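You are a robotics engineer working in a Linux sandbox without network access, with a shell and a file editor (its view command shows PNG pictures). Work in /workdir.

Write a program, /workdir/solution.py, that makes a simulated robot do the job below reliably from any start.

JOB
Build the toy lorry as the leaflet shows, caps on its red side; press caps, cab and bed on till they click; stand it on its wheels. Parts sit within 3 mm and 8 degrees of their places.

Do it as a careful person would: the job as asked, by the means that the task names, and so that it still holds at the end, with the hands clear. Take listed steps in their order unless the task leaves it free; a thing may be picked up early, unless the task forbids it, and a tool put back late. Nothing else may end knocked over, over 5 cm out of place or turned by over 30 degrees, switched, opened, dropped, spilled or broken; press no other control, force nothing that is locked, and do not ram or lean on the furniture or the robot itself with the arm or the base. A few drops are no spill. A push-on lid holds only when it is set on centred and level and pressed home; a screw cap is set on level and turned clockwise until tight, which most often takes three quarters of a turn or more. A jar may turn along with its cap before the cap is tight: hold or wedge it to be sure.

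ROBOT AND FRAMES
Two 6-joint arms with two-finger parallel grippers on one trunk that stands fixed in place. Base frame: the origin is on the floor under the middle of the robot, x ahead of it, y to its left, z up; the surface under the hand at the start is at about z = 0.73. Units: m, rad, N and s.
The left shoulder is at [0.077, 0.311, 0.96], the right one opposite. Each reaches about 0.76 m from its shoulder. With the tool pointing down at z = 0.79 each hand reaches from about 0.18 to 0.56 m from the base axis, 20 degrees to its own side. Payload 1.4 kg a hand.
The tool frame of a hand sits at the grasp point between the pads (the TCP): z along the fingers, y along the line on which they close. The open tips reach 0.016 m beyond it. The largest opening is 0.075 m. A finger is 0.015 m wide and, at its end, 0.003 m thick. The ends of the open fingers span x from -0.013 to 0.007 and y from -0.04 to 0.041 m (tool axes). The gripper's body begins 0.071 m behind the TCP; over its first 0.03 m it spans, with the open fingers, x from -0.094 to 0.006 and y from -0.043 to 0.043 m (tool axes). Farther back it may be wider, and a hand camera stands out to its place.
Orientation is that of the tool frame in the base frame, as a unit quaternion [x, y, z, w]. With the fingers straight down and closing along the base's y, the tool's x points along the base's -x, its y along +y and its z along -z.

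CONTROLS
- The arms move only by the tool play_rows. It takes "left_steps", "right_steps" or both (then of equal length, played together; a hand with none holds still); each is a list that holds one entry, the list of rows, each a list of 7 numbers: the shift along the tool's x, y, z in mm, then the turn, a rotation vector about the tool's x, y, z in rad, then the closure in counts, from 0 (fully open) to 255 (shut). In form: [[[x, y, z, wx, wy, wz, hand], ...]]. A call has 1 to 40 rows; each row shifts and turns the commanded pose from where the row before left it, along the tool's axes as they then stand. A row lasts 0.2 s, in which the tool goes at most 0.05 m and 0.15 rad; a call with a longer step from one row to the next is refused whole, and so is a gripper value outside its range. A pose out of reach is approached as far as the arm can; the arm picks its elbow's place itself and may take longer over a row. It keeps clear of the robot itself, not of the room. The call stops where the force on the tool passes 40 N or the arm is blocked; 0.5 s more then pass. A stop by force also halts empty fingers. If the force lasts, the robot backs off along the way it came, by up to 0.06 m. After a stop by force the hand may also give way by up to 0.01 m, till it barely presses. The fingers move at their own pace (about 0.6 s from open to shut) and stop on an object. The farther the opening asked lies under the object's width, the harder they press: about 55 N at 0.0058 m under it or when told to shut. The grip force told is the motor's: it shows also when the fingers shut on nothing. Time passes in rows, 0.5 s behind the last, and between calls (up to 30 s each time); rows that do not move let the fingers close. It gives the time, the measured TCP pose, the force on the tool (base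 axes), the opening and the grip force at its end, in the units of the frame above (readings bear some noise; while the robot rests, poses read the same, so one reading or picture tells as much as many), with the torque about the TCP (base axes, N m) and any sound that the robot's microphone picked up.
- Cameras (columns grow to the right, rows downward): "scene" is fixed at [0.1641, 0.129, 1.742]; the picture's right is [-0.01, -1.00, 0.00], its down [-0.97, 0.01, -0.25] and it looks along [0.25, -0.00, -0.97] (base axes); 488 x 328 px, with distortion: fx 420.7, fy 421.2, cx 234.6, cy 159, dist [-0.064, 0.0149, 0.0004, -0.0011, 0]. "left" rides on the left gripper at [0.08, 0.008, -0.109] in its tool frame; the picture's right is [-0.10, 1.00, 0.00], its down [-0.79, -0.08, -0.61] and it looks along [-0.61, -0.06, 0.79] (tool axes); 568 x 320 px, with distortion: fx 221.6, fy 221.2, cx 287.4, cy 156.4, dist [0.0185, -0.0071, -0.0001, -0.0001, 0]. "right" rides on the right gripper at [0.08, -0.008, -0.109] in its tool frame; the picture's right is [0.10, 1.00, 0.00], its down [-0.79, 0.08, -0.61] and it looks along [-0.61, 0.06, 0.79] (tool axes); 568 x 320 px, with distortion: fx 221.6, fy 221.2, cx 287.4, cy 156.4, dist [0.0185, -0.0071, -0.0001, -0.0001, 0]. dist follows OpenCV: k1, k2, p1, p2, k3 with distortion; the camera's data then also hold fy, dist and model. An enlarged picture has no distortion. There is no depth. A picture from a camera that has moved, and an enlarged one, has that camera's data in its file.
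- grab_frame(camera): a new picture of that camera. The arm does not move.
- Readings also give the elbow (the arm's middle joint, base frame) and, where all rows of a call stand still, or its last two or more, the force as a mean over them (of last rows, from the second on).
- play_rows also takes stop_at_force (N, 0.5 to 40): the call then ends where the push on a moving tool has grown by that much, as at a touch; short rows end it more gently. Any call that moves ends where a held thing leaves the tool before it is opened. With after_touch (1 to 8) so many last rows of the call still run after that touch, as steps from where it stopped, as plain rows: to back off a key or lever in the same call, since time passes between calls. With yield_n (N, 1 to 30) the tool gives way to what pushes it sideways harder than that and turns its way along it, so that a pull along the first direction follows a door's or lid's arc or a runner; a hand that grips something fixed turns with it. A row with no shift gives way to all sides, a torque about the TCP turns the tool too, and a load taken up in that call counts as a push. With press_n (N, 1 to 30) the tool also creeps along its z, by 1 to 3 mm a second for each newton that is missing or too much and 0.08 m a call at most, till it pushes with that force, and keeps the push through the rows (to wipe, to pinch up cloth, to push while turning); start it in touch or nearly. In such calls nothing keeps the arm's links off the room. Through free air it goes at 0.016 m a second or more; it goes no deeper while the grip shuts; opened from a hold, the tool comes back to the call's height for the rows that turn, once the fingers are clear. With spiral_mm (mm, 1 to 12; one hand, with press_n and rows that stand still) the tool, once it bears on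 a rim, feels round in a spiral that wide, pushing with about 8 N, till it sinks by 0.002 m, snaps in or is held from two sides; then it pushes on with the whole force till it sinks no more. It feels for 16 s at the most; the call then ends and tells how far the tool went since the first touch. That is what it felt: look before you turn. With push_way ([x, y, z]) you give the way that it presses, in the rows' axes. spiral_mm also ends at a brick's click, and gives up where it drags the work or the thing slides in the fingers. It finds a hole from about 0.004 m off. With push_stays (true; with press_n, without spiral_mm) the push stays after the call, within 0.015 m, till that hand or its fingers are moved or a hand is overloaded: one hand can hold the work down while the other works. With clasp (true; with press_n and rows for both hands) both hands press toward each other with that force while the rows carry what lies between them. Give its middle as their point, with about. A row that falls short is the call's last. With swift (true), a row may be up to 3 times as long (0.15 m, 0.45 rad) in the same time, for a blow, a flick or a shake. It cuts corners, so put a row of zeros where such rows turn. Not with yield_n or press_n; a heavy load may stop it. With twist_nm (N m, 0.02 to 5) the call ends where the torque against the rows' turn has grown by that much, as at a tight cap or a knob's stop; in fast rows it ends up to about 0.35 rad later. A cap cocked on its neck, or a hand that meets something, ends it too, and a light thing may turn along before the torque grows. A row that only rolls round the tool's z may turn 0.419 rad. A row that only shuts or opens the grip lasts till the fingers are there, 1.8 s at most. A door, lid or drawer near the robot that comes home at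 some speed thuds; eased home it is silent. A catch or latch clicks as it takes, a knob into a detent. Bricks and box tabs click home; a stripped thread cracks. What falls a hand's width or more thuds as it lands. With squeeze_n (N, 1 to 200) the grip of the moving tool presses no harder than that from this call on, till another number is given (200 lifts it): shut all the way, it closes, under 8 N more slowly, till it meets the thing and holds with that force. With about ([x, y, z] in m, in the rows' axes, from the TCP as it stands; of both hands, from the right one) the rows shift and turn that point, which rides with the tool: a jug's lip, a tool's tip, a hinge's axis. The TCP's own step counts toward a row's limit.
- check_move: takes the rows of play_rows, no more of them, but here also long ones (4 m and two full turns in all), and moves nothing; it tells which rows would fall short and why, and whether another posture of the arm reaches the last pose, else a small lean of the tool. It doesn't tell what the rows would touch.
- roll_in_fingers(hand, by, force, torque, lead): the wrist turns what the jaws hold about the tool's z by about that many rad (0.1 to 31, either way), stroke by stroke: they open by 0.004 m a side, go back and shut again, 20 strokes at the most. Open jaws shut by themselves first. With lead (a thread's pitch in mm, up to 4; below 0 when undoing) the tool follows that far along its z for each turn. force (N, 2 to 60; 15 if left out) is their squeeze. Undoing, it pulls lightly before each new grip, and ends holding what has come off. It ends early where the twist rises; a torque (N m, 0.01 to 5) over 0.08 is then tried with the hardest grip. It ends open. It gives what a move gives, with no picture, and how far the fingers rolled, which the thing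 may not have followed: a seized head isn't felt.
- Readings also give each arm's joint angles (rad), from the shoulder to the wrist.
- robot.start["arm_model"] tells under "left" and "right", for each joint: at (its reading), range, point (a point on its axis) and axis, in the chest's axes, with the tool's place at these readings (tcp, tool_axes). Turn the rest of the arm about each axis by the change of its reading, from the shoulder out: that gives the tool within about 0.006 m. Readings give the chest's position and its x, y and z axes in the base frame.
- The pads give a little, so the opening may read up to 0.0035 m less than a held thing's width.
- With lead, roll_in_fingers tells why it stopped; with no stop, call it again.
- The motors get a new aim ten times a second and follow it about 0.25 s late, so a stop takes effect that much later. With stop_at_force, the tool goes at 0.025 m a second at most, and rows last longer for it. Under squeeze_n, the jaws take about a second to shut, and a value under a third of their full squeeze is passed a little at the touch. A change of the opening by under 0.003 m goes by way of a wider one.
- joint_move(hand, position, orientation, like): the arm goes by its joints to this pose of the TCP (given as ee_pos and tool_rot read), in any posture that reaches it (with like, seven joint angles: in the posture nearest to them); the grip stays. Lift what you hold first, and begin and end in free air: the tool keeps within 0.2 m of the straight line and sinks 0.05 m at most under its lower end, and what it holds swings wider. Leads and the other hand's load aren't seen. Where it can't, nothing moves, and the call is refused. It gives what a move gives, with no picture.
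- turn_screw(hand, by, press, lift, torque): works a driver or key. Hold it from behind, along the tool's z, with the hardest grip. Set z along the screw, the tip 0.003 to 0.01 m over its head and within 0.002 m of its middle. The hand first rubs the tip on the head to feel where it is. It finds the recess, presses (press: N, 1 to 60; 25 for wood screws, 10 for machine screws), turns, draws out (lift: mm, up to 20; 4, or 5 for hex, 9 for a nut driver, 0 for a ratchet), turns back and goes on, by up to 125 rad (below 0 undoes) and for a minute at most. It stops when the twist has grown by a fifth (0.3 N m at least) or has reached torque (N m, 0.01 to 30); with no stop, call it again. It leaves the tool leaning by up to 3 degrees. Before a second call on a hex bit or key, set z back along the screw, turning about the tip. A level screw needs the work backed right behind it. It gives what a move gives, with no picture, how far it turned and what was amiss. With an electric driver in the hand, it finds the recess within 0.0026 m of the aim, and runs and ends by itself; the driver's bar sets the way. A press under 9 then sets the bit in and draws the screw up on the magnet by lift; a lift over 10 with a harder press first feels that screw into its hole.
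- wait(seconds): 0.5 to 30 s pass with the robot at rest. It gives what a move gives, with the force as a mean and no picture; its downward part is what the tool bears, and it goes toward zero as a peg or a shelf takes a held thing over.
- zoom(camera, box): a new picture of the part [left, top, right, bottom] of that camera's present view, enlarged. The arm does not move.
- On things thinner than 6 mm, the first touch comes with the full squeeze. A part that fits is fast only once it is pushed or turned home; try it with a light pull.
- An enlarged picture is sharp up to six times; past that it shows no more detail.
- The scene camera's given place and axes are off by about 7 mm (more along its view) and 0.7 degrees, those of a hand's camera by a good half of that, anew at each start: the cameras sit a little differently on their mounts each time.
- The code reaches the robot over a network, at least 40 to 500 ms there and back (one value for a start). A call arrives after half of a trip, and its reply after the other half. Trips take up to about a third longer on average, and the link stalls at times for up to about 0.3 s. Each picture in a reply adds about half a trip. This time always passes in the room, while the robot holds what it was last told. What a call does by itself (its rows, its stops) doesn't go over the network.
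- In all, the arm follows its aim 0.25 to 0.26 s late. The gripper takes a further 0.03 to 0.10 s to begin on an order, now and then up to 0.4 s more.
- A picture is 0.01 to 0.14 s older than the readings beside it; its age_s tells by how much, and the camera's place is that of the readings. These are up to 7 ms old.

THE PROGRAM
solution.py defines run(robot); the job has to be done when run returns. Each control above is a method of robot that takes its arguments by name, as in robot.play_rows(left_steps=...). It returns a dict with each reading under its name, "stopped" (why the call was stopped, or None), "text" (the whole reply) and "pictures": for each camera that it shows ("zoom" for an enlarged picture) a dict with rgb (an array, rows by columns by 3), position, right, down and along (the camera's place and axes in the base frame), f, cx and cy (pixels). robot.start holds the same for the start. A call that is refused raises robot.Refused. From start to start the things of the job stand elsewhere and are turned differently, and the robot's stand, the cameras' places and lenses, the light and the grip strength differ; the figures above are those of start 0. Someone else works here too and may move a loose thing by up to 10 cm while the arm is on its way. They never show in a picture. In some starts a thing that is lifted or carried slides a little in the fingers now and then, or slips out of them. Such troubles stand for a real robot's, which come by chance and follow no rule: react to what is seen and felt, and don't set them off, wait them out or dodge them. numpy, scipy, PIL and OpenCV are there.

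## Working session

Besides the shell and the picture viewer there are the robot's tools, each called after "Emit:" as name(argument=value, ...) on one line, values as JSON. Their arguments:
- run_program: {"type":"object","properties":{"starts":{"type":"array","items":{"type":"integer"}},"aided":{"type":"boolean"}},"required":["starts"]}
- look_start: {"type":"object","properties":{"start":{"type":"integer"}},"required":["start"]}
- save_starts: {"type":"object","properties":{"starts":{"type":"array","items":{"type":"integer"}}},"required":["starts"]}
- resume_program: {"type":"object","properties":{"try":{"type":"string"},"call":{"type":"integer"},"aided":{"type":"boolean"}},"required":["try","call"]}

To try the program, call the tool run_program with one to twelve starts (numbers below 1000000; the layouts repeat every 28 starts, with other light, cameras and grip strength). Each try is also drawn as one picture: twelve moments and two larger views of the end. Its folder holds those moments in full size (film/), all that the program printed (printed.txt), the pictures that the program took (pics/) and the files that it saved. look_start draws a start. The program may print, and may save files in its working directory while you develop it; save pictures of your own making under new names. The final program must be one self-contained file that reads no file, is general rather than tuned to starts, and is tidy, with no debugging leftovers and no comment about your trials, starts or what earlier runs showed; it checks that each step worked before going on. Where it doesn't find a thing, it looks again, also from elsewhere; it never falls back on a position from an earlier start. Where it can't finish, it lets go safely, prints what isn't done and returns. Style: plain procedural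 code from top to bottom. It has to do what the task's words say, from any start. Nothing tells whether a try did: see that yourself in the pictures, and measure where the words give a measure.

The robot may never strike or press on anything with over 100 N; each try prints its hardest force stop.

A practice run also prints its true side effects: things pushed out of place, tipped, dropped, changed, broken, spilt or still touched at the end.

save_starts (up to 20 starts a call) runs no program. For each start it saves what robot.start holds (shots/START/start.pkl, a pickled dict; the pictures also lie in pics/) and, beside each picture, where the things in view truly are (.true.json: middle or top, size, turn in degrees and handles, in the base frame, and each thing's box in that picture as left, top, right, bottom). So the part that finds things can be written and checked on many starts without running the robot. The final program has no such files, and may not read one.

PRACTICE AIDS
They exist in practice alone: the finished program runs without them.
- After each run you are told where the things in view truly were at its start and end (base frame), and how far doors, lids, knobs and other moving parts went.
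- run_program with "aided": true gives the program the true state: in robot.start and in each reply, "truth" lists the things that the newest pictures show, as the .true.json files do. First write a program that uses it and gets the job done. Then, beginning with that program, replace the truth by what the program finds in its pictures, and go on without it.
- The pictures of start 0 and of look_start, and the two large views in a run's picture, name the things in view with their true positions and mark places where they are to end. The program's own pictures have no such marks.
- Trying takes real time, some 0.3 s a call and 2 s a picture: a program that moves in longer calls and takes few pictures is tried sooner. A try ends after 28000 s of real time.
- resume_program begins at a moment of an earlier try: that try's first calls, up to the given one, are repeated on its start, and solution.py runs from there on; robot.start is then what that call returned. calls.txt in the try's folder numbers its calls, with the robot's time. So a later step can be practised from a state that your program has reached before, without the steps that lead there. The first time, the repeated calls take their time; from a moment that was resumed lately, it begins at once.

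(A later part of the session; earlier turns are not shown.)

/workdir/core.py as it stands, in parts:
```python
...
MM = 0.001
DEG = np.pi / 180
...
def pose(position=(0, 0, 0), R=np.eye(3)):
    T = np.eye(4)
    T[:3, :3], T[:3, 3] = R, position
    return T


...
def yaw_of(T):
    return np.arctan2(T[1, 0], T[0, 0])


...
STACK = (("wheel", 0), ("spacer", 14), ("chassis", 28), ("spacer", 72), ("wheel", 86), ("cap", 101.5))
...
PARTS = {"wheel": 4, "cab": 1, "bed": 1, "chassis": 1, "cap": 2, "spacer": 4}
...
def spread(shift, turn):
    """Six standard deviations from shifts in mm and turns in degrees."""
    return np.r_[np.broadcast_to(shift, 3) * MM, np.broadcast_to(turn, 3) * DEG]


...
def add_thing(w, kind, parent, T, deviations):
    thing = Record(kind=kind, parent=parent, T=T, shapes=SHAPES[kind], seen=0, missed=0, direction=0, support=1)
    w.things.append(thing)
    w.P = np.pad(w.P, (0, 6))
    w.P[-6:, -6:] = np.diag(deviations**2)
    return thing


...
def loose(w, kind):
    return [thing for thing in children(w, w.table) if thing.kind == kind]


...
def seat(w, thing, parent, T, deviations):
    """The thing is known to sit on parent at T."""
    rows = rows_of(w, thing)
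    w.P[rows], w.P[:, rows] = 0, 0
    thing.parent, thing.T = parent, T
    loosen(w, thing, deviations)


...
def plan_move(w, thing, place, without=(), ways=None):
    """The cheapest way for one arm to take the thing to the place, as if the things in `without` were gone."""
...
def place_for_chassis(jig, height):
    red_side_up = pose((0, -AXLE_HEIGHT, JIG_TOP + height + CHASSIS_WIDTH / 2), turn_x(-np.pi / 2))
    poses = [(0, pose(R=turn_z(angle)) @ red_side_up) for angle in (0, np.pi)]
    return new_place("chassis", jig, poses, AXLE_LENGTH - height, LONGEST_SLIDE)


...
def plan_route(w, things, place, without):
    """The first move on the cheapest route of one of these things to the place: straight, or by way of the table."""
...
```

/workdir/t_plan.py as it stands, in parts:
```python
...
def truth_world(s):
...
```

```bash
cd /workdir && cat src/dev.py
```

```text
import pickle, time, sys, traceback, types
np.set_printoptions(precision=1, suppress=True, linewidth=200)
NAMES={'toy wheel':'wheel','short spacer':'spacer','red cap':'cap','lorry chassis':'chassis','lorry cab':'cab','load bed':'bed','steel axle':'axle'}
DEV=Record(calls=0,truth=[],t=0,log=open('log.txt','w'),texts=open('texts.txt','w'),shots=True,seen='',place=None,step=0)
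sys.modules['rec']=types.ModuleType('rec'); sys.modules['rec'].Record=Record; Record.__module__='rec'
def upgrade(w):
    if len(w.arms['left'].x)==24:
        ix=np.r_[0:24,27:51,54:len(w.P)+6]; P=np.zeros((len(w.P)+6,)*2); P[np.ix_(ix,ix)]=w.P; w.P=P
        for k,a in enumerate(w.arms.values()): a.x=np.r_[a.x,0,0,0]; a.rows=27*k+np.arange(27)
    for t in w.things:
        if t.kind=='stand': t.shapes=SHAPES['stand']
        t.__dict__.setdefault('support',1)
    w.__dict__.setdefault('sought',list(PARTS)); w.__dict__.setdefault('setbacks',0)
    return w
def restore(robot,path):
    DEV.calls,DEV.step,w=pickle.load(open(path,'rb')); upgrade(w); w.robot=Spy(robot); [a.__dict__.setdefault('load',0) for a in w.arms.values()]; w.__dict__.setdefault('stacked',([t.T for t in w.things if t.kind=='chassis']+[None])[0]); return w
def say(*a):
    print('%4d %5.0f'%(DEV.calls,DEV.t),*a,file=DEV.log,flush=True)
class Spy:
    def __init__(s,robot): s.r=robot; s.start=robot.start; s.Refused=robot.Refused
    def __getattr__(s,name):
        def call(**k):
            DEV.calls+=1
            if DEV.calls>LIMIT: raise TooLong()
            r=getattr(s.r,name)(**k); DEV.t=r.get('t',DEV.t)
            if r.get('truth'): DEV.truth=r['truth']
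            if name!='zoom': print(DEV.calls,name,{a:b for a,b in k.items() if 'steps' not in a},r['text'],file=DEV.texts,flush=True)
            if r.get('stopped'): say('STOPPED',r['stopped'])
            for l in r['text'].splitlines():
                if l.startswith('heard'): say('HEARD',l)
            return r
        return call
def true_of(t):
    c=where(t)@np.r_[0,0,0.051 if t.kind=='axle' else 0.0125 if t.kind=='chassis' else HEIGHT[t.kind]/2,1]
    L=[x for x in DEV.truth if NAMES.get(x['name'])==t.kind]
    if not L: return None,c[:3]
    return min(L,key=lambda x:norm(np.array(x['centre'])-c[:3])),c[:3]
def wrap(name,before=None,after=None):
    f=globals()[name]
    def g(*a,**k):
        if before: before(*a,**k)
        r=f(*a,**k)
        if after: after(r,*a,**k)
        return r
    globals()[name]=g
def dump(w,name):
    r=w.robot; w.robot=None
    pickle.dump((DEV.calls,DEV.step,w),open(name,'wb')); w.robot=r
def overlay(w,view):
    im=np.clip(255*(np.clip(view.rgb[:,:,::-1],0,255)/255)**0.7,0,255).astype(np.uint8).copy(); C=camera_pose(view.arm)
    for t in w.things:
        if t.kind in PLAINEST_FIRST and t.shapes:
            p,n,k,sh=outline(view,t,inverse(C)@where(t),solids_in_view(w,view,t))
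            for u in pixels(view,p): cv2.circle(im,tuple(int(x) for x in np.rint(u)),1,(0,255,0),-1)
    cv2.imwrite('o%04d.jpg'%view.call,im,[cv2.IMWRITE_JPEG_QUALITY,85])
def _pic(v,w,arm,about=None): v.call=DEV.calls
wrap('picture',after=_pic)
def _fit(r,w,view,thing,*a,**k): thing.last=r and tuple(round(float(x),2) for x in (r.support,r.surprise,r.share))
wrap('fit',after=_fit)
def _ma(r,w,view):
    if DEV.shots and hasattr(w,'jig'): overlay(w,view)
    DEV.seen=' '.join('%s%s%.2f/%.1f'%(t.kind[:3],'+' if t in r else '-',*t.last[:2]) for t in w.things if getattr(t,'last',None) and (t.last[2]>0.3 or t in r))
wrap('measure_all',after=_ma)
def relerr(w,arm):
    s=''
    for t in children(w,arm):
        P=DEV.place
        if P is None or P.parent is w.table or P.parent.parent is w.table and P.parent.kind in ROUND: continue
        o=P.parent if P.parent.kind!='jig' else w.axles[0]
        (a,ca),(b,cb)=true_of(t),true_of(o)
        if a and b:
            R=turn_z(b['yaw']*DEG-yaw_of(where(o))) if o.kind=='chassis' else np.eye(3)
            s+=' err%s tilt%s/%s'%((R@(ca-cb)-(np.array(a['centre'])-b['centre']))/MM,a['tilt'],b['tilt'])
    return s
def _ci(r,w,arm,aim,about,height):
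    miss=difference(shifted(aim(),height*UP),where(arm))
    say(' in h%.0f miss'%(height/MM),miss[:3]/MM,relerr(w,arm),'|',DEV.seen)
wrap('come_in',after=_ci)
def _co(r,w,arm,thing,*a): say(' check',r,'tool z %.0f'%((where(arm)[2,3]-TABLE_Z)/MM),'|',DEV.seen)
wrap('check_on',after=_co)
def _an(r,w,view,thing,found):
    if r is not found: say('NUDGED',thing.kind,difference(r.pose,where(thing))/np.r_[[MM]*3,[DEG]*3],'%.2f/%.1f -> %.2f/%.1f'%(found.support,found.surprise,r.support,r.surprise))
wrap('after_nudge',after=_an)
def _st0(w,arm,goal,tol): DEV.c0=DEV.calls
def _st(r,w,arm,goal,tol): say(' settled',DEV.calls-DEV.c0,difference(goal,where(arm))[:3]/MM)
wrap('settle',_st0,_st)
def _ha(r,arm,T): say(' height %.1f of %.1f'%(r/MM,DEV.place.rise/MM if DEV.place else 0),'side',(where(arm)-T)[:2,3]/MM,'turn',difference(where(arm),T)[3:]/DEG,'F',arm.force)
wrap('height_above',after=_ha)
def _pd(r,w,arm,force):
    P=DEV.place; t=children(w,arm)
    say(' push',force,'F',arm.force,'at',(inverse(where(P.parent))@where(t[0]))[:3,3]/MM if P and t else '')
wrap('push_down',after=_pd)
def _pick(w,arm,thing,grip): DEV.place=None; say('PICK',thing.kind,arm.hand,where(thing)[:3,3]*1000,'up',where(thing)[2,:3],'dir',thing.direction,'gripcost %.1f w%.0f'%(grip.cost,grip.width/MM))
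def _picked(r,w,arm,thing,grip): say(' held',arm.opening/MM,difference(thing.T,inverse(grip.T))[:3]/MM,difference(thing.T,inverse(grip.T))[3:]/DEG,thing.last)
wrap('pick',_pick,_picked)
def _so(r,w,arm,T): say(' at lean %.0f q'%(np.arccos(-T[2,2])/DEG),(arm.q/DEG).round(),'|',DEV.seen)
wrap('stand_off',after=_so)
def _put(w,arm,thing,place,*a): DEV.place=place; say('PUT',thing.kind,'on',place.parent.kind)
wrap('put',_put)
def _lf(r,w,thing): say(' look_for',thing.kind,r,thing.T[:3,3]/MM,DEV.seen)
wrap('look_for',after=_lf)
def table_list(w): return ' '.join('%s%d(%.0f,%.0f%s)'%(t.kind[:3],t.seen,*(t.T[:2,3]*1000),'' if t.T[2,2]>0.9 or t.kind=='leaflet' else ' up%s'%t.T[2,:3].round(1)) for t in children(w,w.table))
def _se0(w,kind,count): DEV.c1=DEV.calls
def _se(r,w,kind,count):
    if DEV.calls>DEV.c1: say('SEARCHED',kind,count,'calls',DEV.calls-DEV.c1,table_list(w))
wrap('search',_se0,_se)
def _ie(r,w,view):
    if not r: say('UNEXPECTED view')
wrap('is_as_expected',after=_ie)
def _sv(r,w): say('SURVEY',table_list(w))
wrap('survey',after=_sv)
def _nm0(*a): DEV.cpu=time.process_time()
def _nm(r,*a): say('MOVE cost %.1f'%r.cost,(r.thing.kind,r.place.parent.kind) if r.cost<np.inf else '','cpu %.0f'%(time.process_time()-DEV.cpu))
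wrap('next_move',_nm0,_nm)
def _as(r,w,view,thing,found,deg):
    if r is not found: say('SLID',thing.kind,difference(inverse(where(view.arm))@r.pose,thing.T)/np.r_[[MM]*3,[DEG]*3],'%.2f/%.1f -> %.2f/%.1f'%(found.support,found.surprise,r.support,r.surprise))
wrap('after_slide',after=_as)
def _ash(r,w,view,thing,found):
    if r is not found: say('SHOVED',thing.kind,(inverse(where(thing))@r.pose)[:3,3]/MM,'%.2f/%.1f -> %.2f/%.1f'%(found.support,found.surprise,r.support,r.surprise))
wrap('after_shove',after=_ash)
def _ti(r,w,view,kind,starts,unseen):
    if r and hasattr(w,'bench'): say('NOTICED',kind,r.T[:3,3]/MM,r.T[2,:3],r.seen,r.last)
wrap('take_in',after=_ti)
_persist=persist
def persist(w,step,*d):
    def guarded(w,*d):
        try: return step(w,*d)
        except (Setback,w.robot.Refused): raise
        except Exception: say('CRASH',traceback.format_exc()); raise TooLong()
    return _persist(w,guarded,*d)
def _fh0(f):
    def g(w):
        try: return f(w)
        except (Setback,w.robot.Refused): raise
        except Exception: say('CRASH',traceback.format_exc()); raise TooLong()
    return g
free_hand=_fh0(free_hand)
class TooLong(BaseException): pass
def _ps(w,step,*d): say('STEP',DEV.step,step.__name__,*d,'cpu %.0f'%time.process_time()); dump(w,'w%04d.pkl'%DEV.calls); DEV.step+=1
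wrap('persist',_ps)
def _sb(self,*a): Exception.__init__(self,*a); say('SETBACK',*a)
Setback.__init__=_sb
DEV.mv=open('moves.txt','w')
def _pl0(w,arm,aims): DEV.q0,DEV.a0=arm.q.copy(),arm.aim.copy()
def _pl(r,w,arm,aims): print(DEV.calls,int(arm.hand=='left'),len(aims),len(children(w,arm)),*np.r_[DEV.q0,DEV.a0,aims[max(len(aims)-2,0)],arm.aim,arm.q,arm.force].round(5),file=DEV.mv,flush=True)
wrap('play',_pl0,_pl)
_run,_new_world,_steps=run,new_world,leaflet_steps
def run(robot):
    global new_world,leaflet_steps
    if RESUME:
        w=restore(robot,'/workdir/runs/'+RESUME); new_world=lambda r:w; leaflet_steps=lambda first=DEV.step:_steps()[first:]
    try: _run(Spy(robot))
    except TooLong: say('GAVE UP')
RESUME=None; LIMIT=1250
```

```bash
cd /workdir && export OMP_NUM_THREADS=1 && cat t_off.py | head -30 && cat src/20_shapes.py && cat src/10_geometry.py
```

```text
from core import *
import core,pickle,sys,json,glob,time
from mont import mont
from t_dim import draw,NAMES
np.set_printoptions(precision=3,suppress=True,linewidth=200)
STARTS=[0,1,2,3,5,6,7,8,10,11,13]
def load(s):
    log=pickle.load(open(glob.glob(f'runs/01[23]_start{s}/log.pkl')[0],'rb'))
    w=Record(things=[],arms={},P=np.zeros((48,48)))
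    for k,h in enumerate(HANDS):
        w.arms[h]=Record(kind='arm',hand=h,x=np.zeros(24),rows=np.arange(24)+24*k,q=PARKED*[OUTWARD[h],1,1,1,1,1],mount=[l for l in log if l['h']==h][0]['mount'],gains=np.ones(3),opening=0.0)
    start_filter(w); w.table=add_thing(w,'table',None,pose((0,0,.73)),spread(0,0)); add_thing(w,'stand',None,np.eye(4),spread(0,0))
    views=[];tips=[]
    for h in HANDS:
        L=[l for l in log if l['h']==h]; arm=w.arms[h]
        mk=lambda l:Record(arm=arm,q=l['q'],rgb=(l['rgb']*arm.gains).astype(np.float32),f=l['f'],centre=l['centre'],opening=l['opening'])
        balance_colours(mk(L[1])); tips.append(mk(L[0])); views+=[mk(l) for l in L[1:]]
    return w,tips,views
def truth(s):
    T={}
    for f in glob.glob(f'shots/{s}/pics/*.true.json'):
        for t in json.load(open(f))['things']: T[tuple(t['centre'])]=t
    return list(T.values())


# ---------------------------------------------------------------- shapes
# Everything is made of convex shapes. A shape's tone says how it stands out from what is behind it.


def shape(points, tone=None, rounding=0.0, facing=None, hollow=False):
    """A convex shape given in mm; one with a facing is a flat mark seen from that side only."""
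    points = np.array(points, float) * MM
    planes = None
    if facing is None:
        planes = np.unique(ConvexHull(points).equations.round(7), axis=0) - [0, 0, 0, rounding * MM]
    half = np.ptp(points, axis=0) / 2 + rounding * MM
    return Record(points=points, tone=tone, rounding=rounding * MM, facing=facing, planes=planes,
                  middle=(points.max(0) + points.min(0)) / 2, half=half, is_solid=facing is None and not hollow,
                  is_round=len(points) > 8 and abs(half[0] - half[1]) < MM)


def block(xs, ys, zs, tone=None, rounding=0.0, **sort):
    spans = [(low + rounding, high - rounding) for low, high in (xs, ys, zs)]
    return shape(list(itertools.product(*spans)), tone, rounding, **sort)


def ring(radius, z, x=0.0, corners=40):
    angles = np.arange(corners) * 2 * np.pi / corners
    radius = radius * (1 + np.pi**2 / (3 * corners**2))
    return np.c_[x + radius * np.cos(angles), radius * np.sin(angles), np.full(corners, z)]


def drum(radius, low, high, tone=None, x=0.0, corners=40):
    return shape(np.r_[ring(radius, low, x, corners), ring(radius, high, x, corners)], tone)


def turned(profile, tone, rounding=0.0):
    """A shape as from a lathe, given by pairs of radius and height."""
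    return shape(np.vstack([ring(radius, z, corners=24) for radius, z in profile]), tone, rounding)


def disc(radius, z, tone, x=0.0):
    return shape(ring(radius, z, x), tone, facing=UP)


def moved(s, T):
    return shape(apply(T, s.points) / MM, s.tone, s.rounding / MM)


TABLE_Z = 0.73
JIG_TOP, AXLE_LENGTH, AXLE_X = 18 * MM, 112 * MM, 55 * MM
CHASSIS_WIDTH, CHASSIS_DECK, AXLE_HEIGHT = 44 * MM, 18 * MM, 9 * MM
PEGS = (-63, -3, 35, 63)
PEG_LENGTH = 7 * MM
STACK = (("wheel", 0), ("spacer", 14), ("chassis", 28), ("spacer", 72), ("wheel", 86), ("cap", 101.5))
HANG = {"wheel": 1.5 * MM, "spacer": 0.5 * MM, "cap": 0.5 * MM}
ON_AXLES = [(kind, pose((x, (50 - height) * MM, AXLE_HEIGHT + HANG[kind]), turn_x(np.pi / 2)))
            for x in (-AXLE_X, AXLE_X) for kind, height in STACK if kind != "chassis"]
ON_DECK = {"cab": pose((53 * MM, 0, CHASSIS_DECK)), "bed": pose((-33 * MM, 0, CHASSIS_DECK))}
LEAFLET_SLOPE = 62 * DEG

SHAPES = {
    "table": [],
    "fingertips": [],
    "wheel": [drum(26, 0, 14, "dark"), disc(12.7, 14, "yellow")],
    "spacer": [turned([(5.15, 0.08), (5.5, 0.43), (5.5, 13.57), (5.15, 13.92)], "dark", 0.2)],
    "cap": [turned([(6, 0), (6, 12), (5.77, 13.15), (5.12, 14.12), (4.15, 14.77), (3, 15)], "red", 0.11)],
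    "chassis": [block((-85, 85), (-22, 22), (0, 18), "wood"),
                block((-42, 42), (-22, -22), (3, 15), "red", facing=(0, -1, 0))]
               + [drum(3, 18, 25, x=x, corners=8) for x in PEGS],
    "cab": [block((-30, 30), (-23, 23), (0, 9), "blue"), block((-30, 8), (-23, 23), (9, 50), "blue", 2),
            block((8, 30), (-23, 23), (9, 27), "blue", 2)],
    "bed": [block((-50, 50), (-27, 27), (0, 28), "yellow", hollow=True)]
           + [block((-50, 50), ys, (0, 28)) for ys in ((-27, -23), (23, 27))]
           + [block(xs, (-27, 27), (0, 28)) for xs in ((-50, -46), (46, 50))],
    "jig": [block((-85, 85), (-25, 25), (0, 18), "wood"), block((-106, 106), (-11, 11), (0, 6))],
    "stack": [block((-85, 85), (-26, 26), (18, 118))],
    "stand": [block((-90, 165), (-450, 450), (810, 865)), block((-90, 178), (-70, 70), (805, 865)),
              drum(25, 865, 1700, x=-55, corners=8)]
             + [shape(np.r_[ring(58, 865, 60, 8), ring(58, 1010, 60, 8)] + (0, y, 0)) for y in (-300, 300)],
    "axle": [turned([(2, 0), (2, 109), (0.8, 112)], "steel"), disc(6, 0, "light")],
    "leaflet": [block((-210, 210), (0, 300), (-150, 0)), block((-210, 210), (0, 300), (0, 0), "light", facing=UP)],
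}
SHAPES["lorry"] = SHAPES["chassis"][:1] + [moved(SHAPES[kind][0], T) for kind, T in ON_AXLES]
SHAPES["lorry with cab"] = SHAPES["lorry"] + [moved(s, ON_DECK["cab"]) for s in SHAPES["cab"]]
LORRIES = ("lorry", "lorry with cab")
ROUND = ("wheel", "spacer", "cap", "axle")
HAS_FRONT = ("cab", "chassis", *LORRIES)
HEIGHT = {"wheel": 14 * MM, "spacer": 14 * MM, "cap": 15 * MM, "chassis": 18 * MM, "cab": 50 * MM, "bed": 28 * MM}
WIDTH = {"wheel": 52 * MM, "spacer": 11 * MM, "cap": 12 * MM, "chassis": 44 * MM, "cab": 46 * MM, "bed": 54 * MM,
         "jig": 50 * MM, "lorry": 100 * MM, "lorry with cab": 100 * MM}
WEIGHT = {"wheel": 0.35, "spacer": 0, "cap": 0, "chassis": 0.85, "cab": 0.7, "bed": 0.5}
PARTS = {"wheel": 4, "cab": 1, "bed": 1, "chassis": 1, "cap": 2, "spacer": 4}

# The turns about x and y, in degrees, with which a part may come to rest after a fall.
TUMBLES = {"spacer": [(0, 90)], "cap": [(0, 90)], "cab": [(90, 0), (-90, 0), (0, 90), (0, -90), (180, 0)],
           "chassis": [(161, 0), (199, 0), (90, 0), (-90, 0), (0, 90), (0, -90)], "bed": [(90, 0), (0, 90), (180, 0)],
           "lorry": [(-90, 0), (180, 0), (0, 90), (0, -90)]}


def resting(kind, about_x=0, about_y=0):
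    """The pose on the table, with its middle over the origin, of a part that is turned so."""
    R = turn_x(about_x * DEG) @ turn_y(about_y * DEG)
    points = np.vstack([s.points for s in SHAPES[kind]]) @ R.T
    return pose(np.r_[-(points.max(0) + points.min(0))[:2] / 2, -points[:, 2].min()], R)


def all_rests(kind):
    return [resting(kind)] + [resting(kind, *turn) for turn in TUMBLES.get(kind, [])]


# A finger in slices along the tool's z: (z, x of its back, thickness), in mm. Its front is at x = 7.
FINGER = [(16, -4.9, 2.8), (7, -9, 4), (-8, -24, 7), (-16, -32, 9), (-34, -54, 16), (-49, -89, 22), (-56, -110, 24),
          (-71, -110, 24)]
FULL_OPENING = 75 * MM
PINCH = np.array([1.5, 0, 10]) * MM


def finger_slab(slices, side, opening, tone=None):
    half = opening / MM / 2
    return shape([(x, side * y, z) for z, back, thick in slices for x in (7, back) for y in (half, half + thick)], tone)


def gripper_shapes(opening):
    """The fingers and the body behind them, as far as they hide things from the hand's camera."""
    return [block((-94, 8), (-45, 45), (-95, -62))] + [
        finger_slab(slices, side, opening) for side in (-1, 1) for slices in (FINGER[:3], FINGER[2:5], FINGER[4:])]
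"""Builds the toy lorry on the two axles that stand in the jig, then stands it on its wheels.

The hand cameras find the parts by colour and measure them by fitting their outlines. A Kalman
filter joins these measurements and learns on the way how far each arm truly is from its readings.
"""
import functools
import itertools

import cv2
import numpy as np
from scipy.spatial import ConvexHull
from scipy.spatial.transform import Rotation

MM = 0.001
DEG = np.pi / 180
UP = np.array([0.0, 0.0, 1.0])
HANDS = ("left", "right")


class Record:
    """Named values."""

    def __init__(self, **values):
        self.__dict__.update(values)


class Setback(Exception):
    """An attempt at a step has failed."""


# ---------------------------------------------------------------- poses


def turn_x(a):
    c, s = np.cos(a), np.sin(a)
    return np.array([[1, 0, 0], [0, c, -s], [0, s, c]])


def turn_y(a):
    c, s = np.cos(a), np.sin(a)
    return np.array([[c, 0, s], [0, 1, 0], [-s, 0, c]])


def turn_z(a):
    c, s = np.cos(a), np.sin(a)
    return np.array([[c, -s, 0], [s, c, 0], [0, 0, 1]])


def rotation(vector):
    return cv2.Rodrigues(np.array(vector, float))[0]


def rotation_vector(R):
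    return Rotation.from_matrix(R).as_rotvec()


def pose(position=(0, 0, 0), R=np.eye(3)):
    T = np.eye(4)
    T[:3, :3], T[:3, 3] = R, position
    return T


def inverse(T):
    return pose(-T[:3, :3].T @ T[:3, 3], T[:3, :3].T)


def apply(T, points):
    return np.asarray(points) @ T[:3, :3].T + T[:3, 3]


def shifted(T, shift):
    return pose(T[:3, 3] + shift, T[:3, :3])


def nudged(T, step):
    """T after a shift and a turn about its own origin, both along the axes T is given in."""
    return pose(T[:3, 3] + step[:3], rotation(step[3:]) @ T[:3, :3])


def difference(A, B):
    """The step that nudges B to A."""
    return np.r_[A[:3, 3] - B[:3, 3], rotation_vector(A[:3, :3] @ B[:3, :3].T)]


def yaw_of(T):
    return np.arctan2(T[1, 0], T[0, 0])


def leaning(position, heading, lean):
    """A tool pose with the fingers down, leaning so that they point toward the heading."""
    return pose(position, turn_z(heading) @ turn_y(np.pi - lean))


def norm(v):
    return np.linalg.norm(v, axis=-1)


# ---------------------------------------------------------------- the arms

BASE = {"left": np.array([0.06, 0.3, 0.96]), "right": np.array([0.06, -0.3, 0.96])}
OUTWARD = {"left": 1.0, "right": -1.0}
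SHOULDER, UPPER_ARM, WRIST = 0.02, 0.264, 0.074
FOREARM, FOREARM_BEND = np.hypot(0.06, 0.245), np.arctan2(0.06, 0.245)
WRIST_TO_TCP = np.array([0.044, 0.0, 0.1663])
JOINT_LOW = np.array([-2.58, -1.535, 0.40, -1.535, -1.535, -2.059])
JOINT_HIGH = np.array([2.58, 2.059, 3.054, 1.535, 1.535, 2.059])
STRAIGHTEST = JOINT_LOW[2] + 0.035


def arm_chain(hand, q):
    """Shoulder, elbow, forearm's end, wrist frame and tool pose for six joint angles."""
    swing, tilt = turn_z(q[0]), q[1] + q[2] + q[3]
    out = swing[:, 0]
    shoulder = BASE[hand] + SHOULDER * out
    elbow = shoulder + UPPER_ARM * (np.sin(q[1]) * out + np.cos(q[1]) * UP)
    slope = q[1] + q[2] - FOREARM_BEND
    end = elbow + FOREARM * (np.sin(slope) * out + np.cos(slope) * UP)
    wrist = pose(end + WRIST * (np.sin(tilt) * out + np.cos(tilt) * UP), swing @ turn_y(tilt))
    R = wrist[:3, :3] @ turn_x(q[4]) @ turn_z(q[5])
    return shoulder, elbow, end, wrist, pose(wrist[:3, 3] + R @ WRIST_TO_TCP, R)


def tool_pose(hand, q):
    return arm_chain(hand, q)[4]


def joint_angles(hand, T, straightest=FOREARM_BEND):
    """Joint angles for a tool pose, elbow up. A pose out of reach is approached with the elbow at its straightest."""
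    wrist = T[:3, 3] - T[:3, :3] @ WRIST_TO_TCP - BASE[hand]
    swing = np.arctan2(wrist[1], wrist[0])
    R = turn_z(-swing) @ T[:3, :3]
    tilt = np.arctan2(R[0, 2], R[2, 2]) % (2 * np.pi)
    out = np.hypot(wrist[0], wrist[1]) - SHOULDER - WRIST * np.sin(tilt)
    up = wrist[2] - WRIST * np.cos(tilt)
    cosine = (out**2 + up**2 - UPPER_ARM**2 - FOREARM**2) / (2 * UPPER_ARM * FOREARM)
    bend = max(np.arccos(min(max(cosine, -1), 1)), straightest - FOREARM_BEND)
    lift = np.arctan2(out, up) - np.arctan2(FOREARM * np.sin(bend), UPPER_ARM + FOREARM * np.cos(bend))
    elbow = bend + FOREARM_BEND
    return np.array([swing, lift, elbow, tilt - lift - elbow,
                     -np.arctan2(R[1, 2], np.hypot(R[1, 0], R[1, 1])), np.arctan2(R[1, 0], R[1, 1])])


def gravity_load(hand, q):
    """Rough torques of the arm's own weight on its joints, under which the joints flex."""
    shoulder, elbow, end, wrist, tool = arm_chain(hand, q)
    middle = wrist[:3, 3]
    masses = np.array([1.3, 1.0, 0.45, 1.0])
    centres = np.array([(shoulder + elbow) / 2, (elbow + end) / 2, (end + middle) / 2, middle + 0.05 * tool[:3, 2]])
    load = np.zeros(6)
    for joint, (origin, axis) in enumerate(zip((shoulder, elbow, end, middle), wrist[:3, [1, 1, 1, 0]].T)):
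        lever = masses[joint:] @ (centres[joint:] - origin)
        load[joint + 1] = 9.81 * (lever[0] * axis[1] - lever[1] * axis[0])
    return load
```

```bash
cd /workdir && export OMP_NUM_THREADS=1 && cat > v/cha.py <<'E'
import sys; sys.path.insert(0,'/workdir')
from t_plan import *
for s in [int(a) for a in sys.argv[1:]]:
  for bulge in (1,0):
    w=truth_world(s)
    st=[t for t in w.things if t.kind=='stand'][0]
    if not bulge: st.shapes=[x for k,x in enumerate(st.shapes) if k!=1]
    for k,(kind,h) in enumerate(STACK[:2]):
        for a in w.axles:
            t=loose(w,kind)[0] if loose(w,kind) else add_thing(w,kind,w.table,pose(),spread(0,0)); seat(w,t,a,pose((0,0,h*MM)),spread(0,0))
    ch=loose(w,'chassis')[0]; P=place_for_chassis(w.jig,28*MM)
    t0=time.time(); m=plan_move(w,ch,P); m2=plan_route(w,[ch],P,[]); 
    o=[t for k in PARTS for t in loose(w,k) if t is not ch]; m3=plan_route(w,[ch],P,o)
    print(s,'bulge',bulge,'jig',w.jig.T[:2,3],round(yaw_of(w.jig.T)/DEG),'cha',ch.T[:2,3],round(yaw_of(ch.T)/DEG),'straight %.0f route %.0f (%s) alone %.0f'%(m.cost,m2.cost,m2.place.parent.kind,m3.cost),'%.0fs'%(time.time()-t0),flush=True)
E
(timeout 550 python3 v/cha.py 1 21 > v/p1.txt 2>&1 & timeout 550 python3 v/cha.py 13 24 > v/p2.txt 2>&1; wait); cat v/p1.txt v/p2.txt; grep -n "MOVE\|SETBACK\|PICK cha\|PUT cha" runs/039_start41/log.txt | head -60
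```

```text
1 bulge 1 jig [0.45 0.11] -90 cha [ 0.284 -0.062] -48 straight 199 route 199 (jig) alone 199 42s
1 bulge 0 jig [0.45 0.11] -90 cha [ 0.284 -0.062] -48 straight 23 route 23 (jig) alone 23 2s
21 bulge 1 jig [ 0.45 -0.09] -90 cha [ 0.469 -0.351] -80 straight inf route inf (jig) alone inf 35s
21 bulge 0 jig [ 0.45 -0.09] -90 cha [ 0.469 -0.351] -80 straight inf route 36 (table) alone 35 35s
13 bulge 1 jig [ 0.45 -0.09] -90 cha [0.492 0.143] -132 straight inf route inf (jig) alone inf 39s
13 bulge 0 jig [ 0.45 -0.09] -90 cha [0.492 0.143] -132 straight 24 route 24 (jig) alone 24 2s
24 bulge 1 jig [ 0.45 -0.04] -90 cha [ 0.345 -0.043] -102 straight inf route inf (jig) alone inf 34s
24 bulge 0 jig [ 0.45 -0.04] -90 cha [ 0.345 -0.043] -102 straight inf route 35 (table) alone 35 36s
8:  36    45 MOVE cost 3.5 ('wheel', 'axle') cpu 8
29:  67   123 MOVE cost 2.9 ('wheel', 'axle') cpu 7
50: 101   179 MOVE cost 2.0 ('spacer', 'axle') cpu 4
71: 132   227 MOVE cost 2.6 ('spacer', 'axle') cpu 2
92: 161   273 MOVE cost 24.3 ('chassis', 'jig') cpu 1
93: 161   273 PICK chassis left [490.6 144.  730. ] up [-0.  0.  1.] dir 105.0 gripcost 0.0 w44
102: 176   298 PUT chassis on jig
119: 200   341 MOVE cost 4.2 ('spacer', 'axle') cpu 1
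146: 244   403 MOVE cost 1.5 ('spacer', 'axle') cpu 1
167: 274   447 MOVE cost 4.3 ('wheel', 'axle') cpu 2
188: 303   493 MOVE cost 9.9 ('wheel', 'axle') cpu 1
197: 321   519 SETBACK the hand does not get to the wheel
199: 324   525 MOVE cost 10.0 ('wheel', 'axle') cpu 1
220: 355   573 MOVE cost 1.9 ('cap', 'axle') cpu 1
242: 385   621 MOVE cost 1.3 ('cap', 'axle') cpu 1
265: 415   663 MOVE cost 27.3 ('chassis', 'table') cpu 11
266: 415   663 PICK chassis left [458.8 -89.5 797.7] up [-0. -1.  0.] dir 105.0 gripcost 1.7 w44
282: 434   706 PUT chassis on table
290: 447   731 SETBACK the chassis is forgotten
296: 456   748 MOVE cost 2.1 ('cab', 'chassis') cpu 0
319: 490   805 SETBACK the chassis is forgotten
325: 496   811 MOVE cost 1.2 ('bed', 'chassis') cpu 0
```

```bash
cd /workdir && grep -c "would meet" runs/03*/texts.txt | grep -v ":0"; grep -h -B12 "would meet" runs/039_start41/texts.txt | grep -v "^right_\|chest" | cut -c1-260 | head -60; sed -n 188,200p runs/039_start41/log.txt | cut -c1-200
```

```text
runs/031_start24/texts.txt:3
runs/035_start29/texts.txt:4
runs/038_start41/texts.txt:1
runs/039_start41/texts.txt:7
left joints allow a turn about the tool's z of: [2.094, -1.92]
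305 play_rows {} t: 499.4
left_ee_pos: [0.2017, -0.0042, 0.7989]
left_tool_rot: [0.38, 0.909, 0.032, -0.166]
left_contact_force: [1.2, -0.2, 0.3]
left_moment: [-0.02, -0.02, -0.04]
left_width: 0.0698
left_grip_force: 0.0
left_joint angles: [1.035, 0.88, 0.0, 1.412, 1.159, 1.426, 0.222]
left_elbow: [0.1739, 0.1082, 1.128]
left hand out of reach, approached as far as the arm can: row 13 (row 13: the arm would meet the robot's body; short by 0.003 m and 0.017 rad)
--
309 play_rows {} t: 503.2
left_ee_pos: [0.1978, -0.001, 0.7822]
left_tool_rot: [0.379, 0.908, 0.034, -0.172]
left_contact_force: [0.7, -1.1, 0.2]
left_moment: [0.02, 0.0, -0.01]
left_width: 0.0698
left_grip_force: 0.1
left_joint angles: [1.038, 0.908, 0.0, 1.438, 1.115, 1.422, 0.222]
left_elbow: [0.1761, 0.104, 1.1219]
left hand out of reach, approached as far as the arm can: row 2 (row 2: the arm would meet the robot's body; short by 0.004 m and 0.0 rad)
--
left joints allow a turn about the tool's z of: [0.0, -1.571]
311 play_rows {} t: 505.2
left_ee_pos: [0.1976, -0.0009, 0.7821]
left_tool_rot: [0.38, 0.908, 0.035, -0.172]
left_contact_force: [-0.3, -0.5, 1.1]
left_moment: [0.01, -0.01, -0.01]
left_width: 0.0698
left_grip_force: 0.1
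left_joint angles: [1.038, 0.908, 0.0, 1.44, 1.115, 1.422, 0.222]
left_elbow: [0.1761, 0.1031, 1.1219]
left hand out of reach, approached as far as the arm can: row 2 (row 2: the arm would meet the robot's body; short by 0.009 m and 0.0 rad)
--
left joints allow a turn about the tool's z of: [0.0, -1.571]
313 play_rows {} t: 506.9
left_ee_pos: [0.1975, -0.0009, 0.782]
left_tool_rot: [0.38, 0.908, 0.035, -0.173]
left_contact_force: [0.4, 0.2, 0.4]
left_moment: [0.0, -0.01, 0.01]
left_width: 0.0698
left_grip_force: 0.1
left_joint angles: [1.038, 0.909, 0.0, 1.44, 1.115, 1.422, 0.222]
left_elbow: [0.1761, 0.1031, 1.1219]
left hand out of reach, approached as far as the arm can: row 1 (row 1: the arm would meet the robot's body; short by 0.004 m and 0.0 rad)
--
left joints allow a turn about the tool's z of: [0.0, -1.571]
314 play_rows {} t: 508.1
left_ee_pos: [0.1974, -0.0008, 0.7819]
left_tool_rot: [0.38, 0.908, 0.035, -0.173]
left_contact_force: [0.2, 0.2, 0.9]
left_moment: [0.05, -0.01, -0.01]
left_width: 0.0698
left_grip_force: 0.0
left_joint angles: [1.038, 0.909, 0.0, 1.44, 1.115, 1.422, 0.222]
left_elbow: [0.1761, 0.1031, 1.1219]
left hand out of reach, approached as far as the arm can: row 2 (row 2: the arm would meet the robot's body; short by 0.005 m and 0.0 rad)
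--
left joints allow a turn about the tool's z of: [0.0, -1.571]
 303   493 MOVE cost 9.9 ('wheel', 'axle') cpu 1
 303   493 PICK wheel left [199.7   6.8 730. ] up [0. 0. 1.] dir 0 gripcost 0.0 w52
 307   500  at lean 20 q [-59.  50.  81.  66.   8. -13.] | whe+0.82/1.8
 308   500  check True tool z 68 | whe+1.00/2.1
 310   503  check True tool z 51 | whe+0.96/1.7
 312   505  check True tool z 51 | whe+0.99/0.8
 316   511  settled 4 [ -2.2  -1.2 -31.5]
 317   511  check True tool z 51 | whe+0.98/0.8
 321   519  settled 4 [ -6.   10.  -15.4]
 321   519 SETBACK the hand does not get to the wheel
 322   523  push 0 F [ 0.6 -1.5 -0.3] at 
 324   525 MOVE cost 10.0 ('wheel', 'axle') cpu 1
 324   525 PICK wheel left [199.6   6.5 730. ] up [0. 0. 1.] dir 0 gripcost 0.0 w52
```

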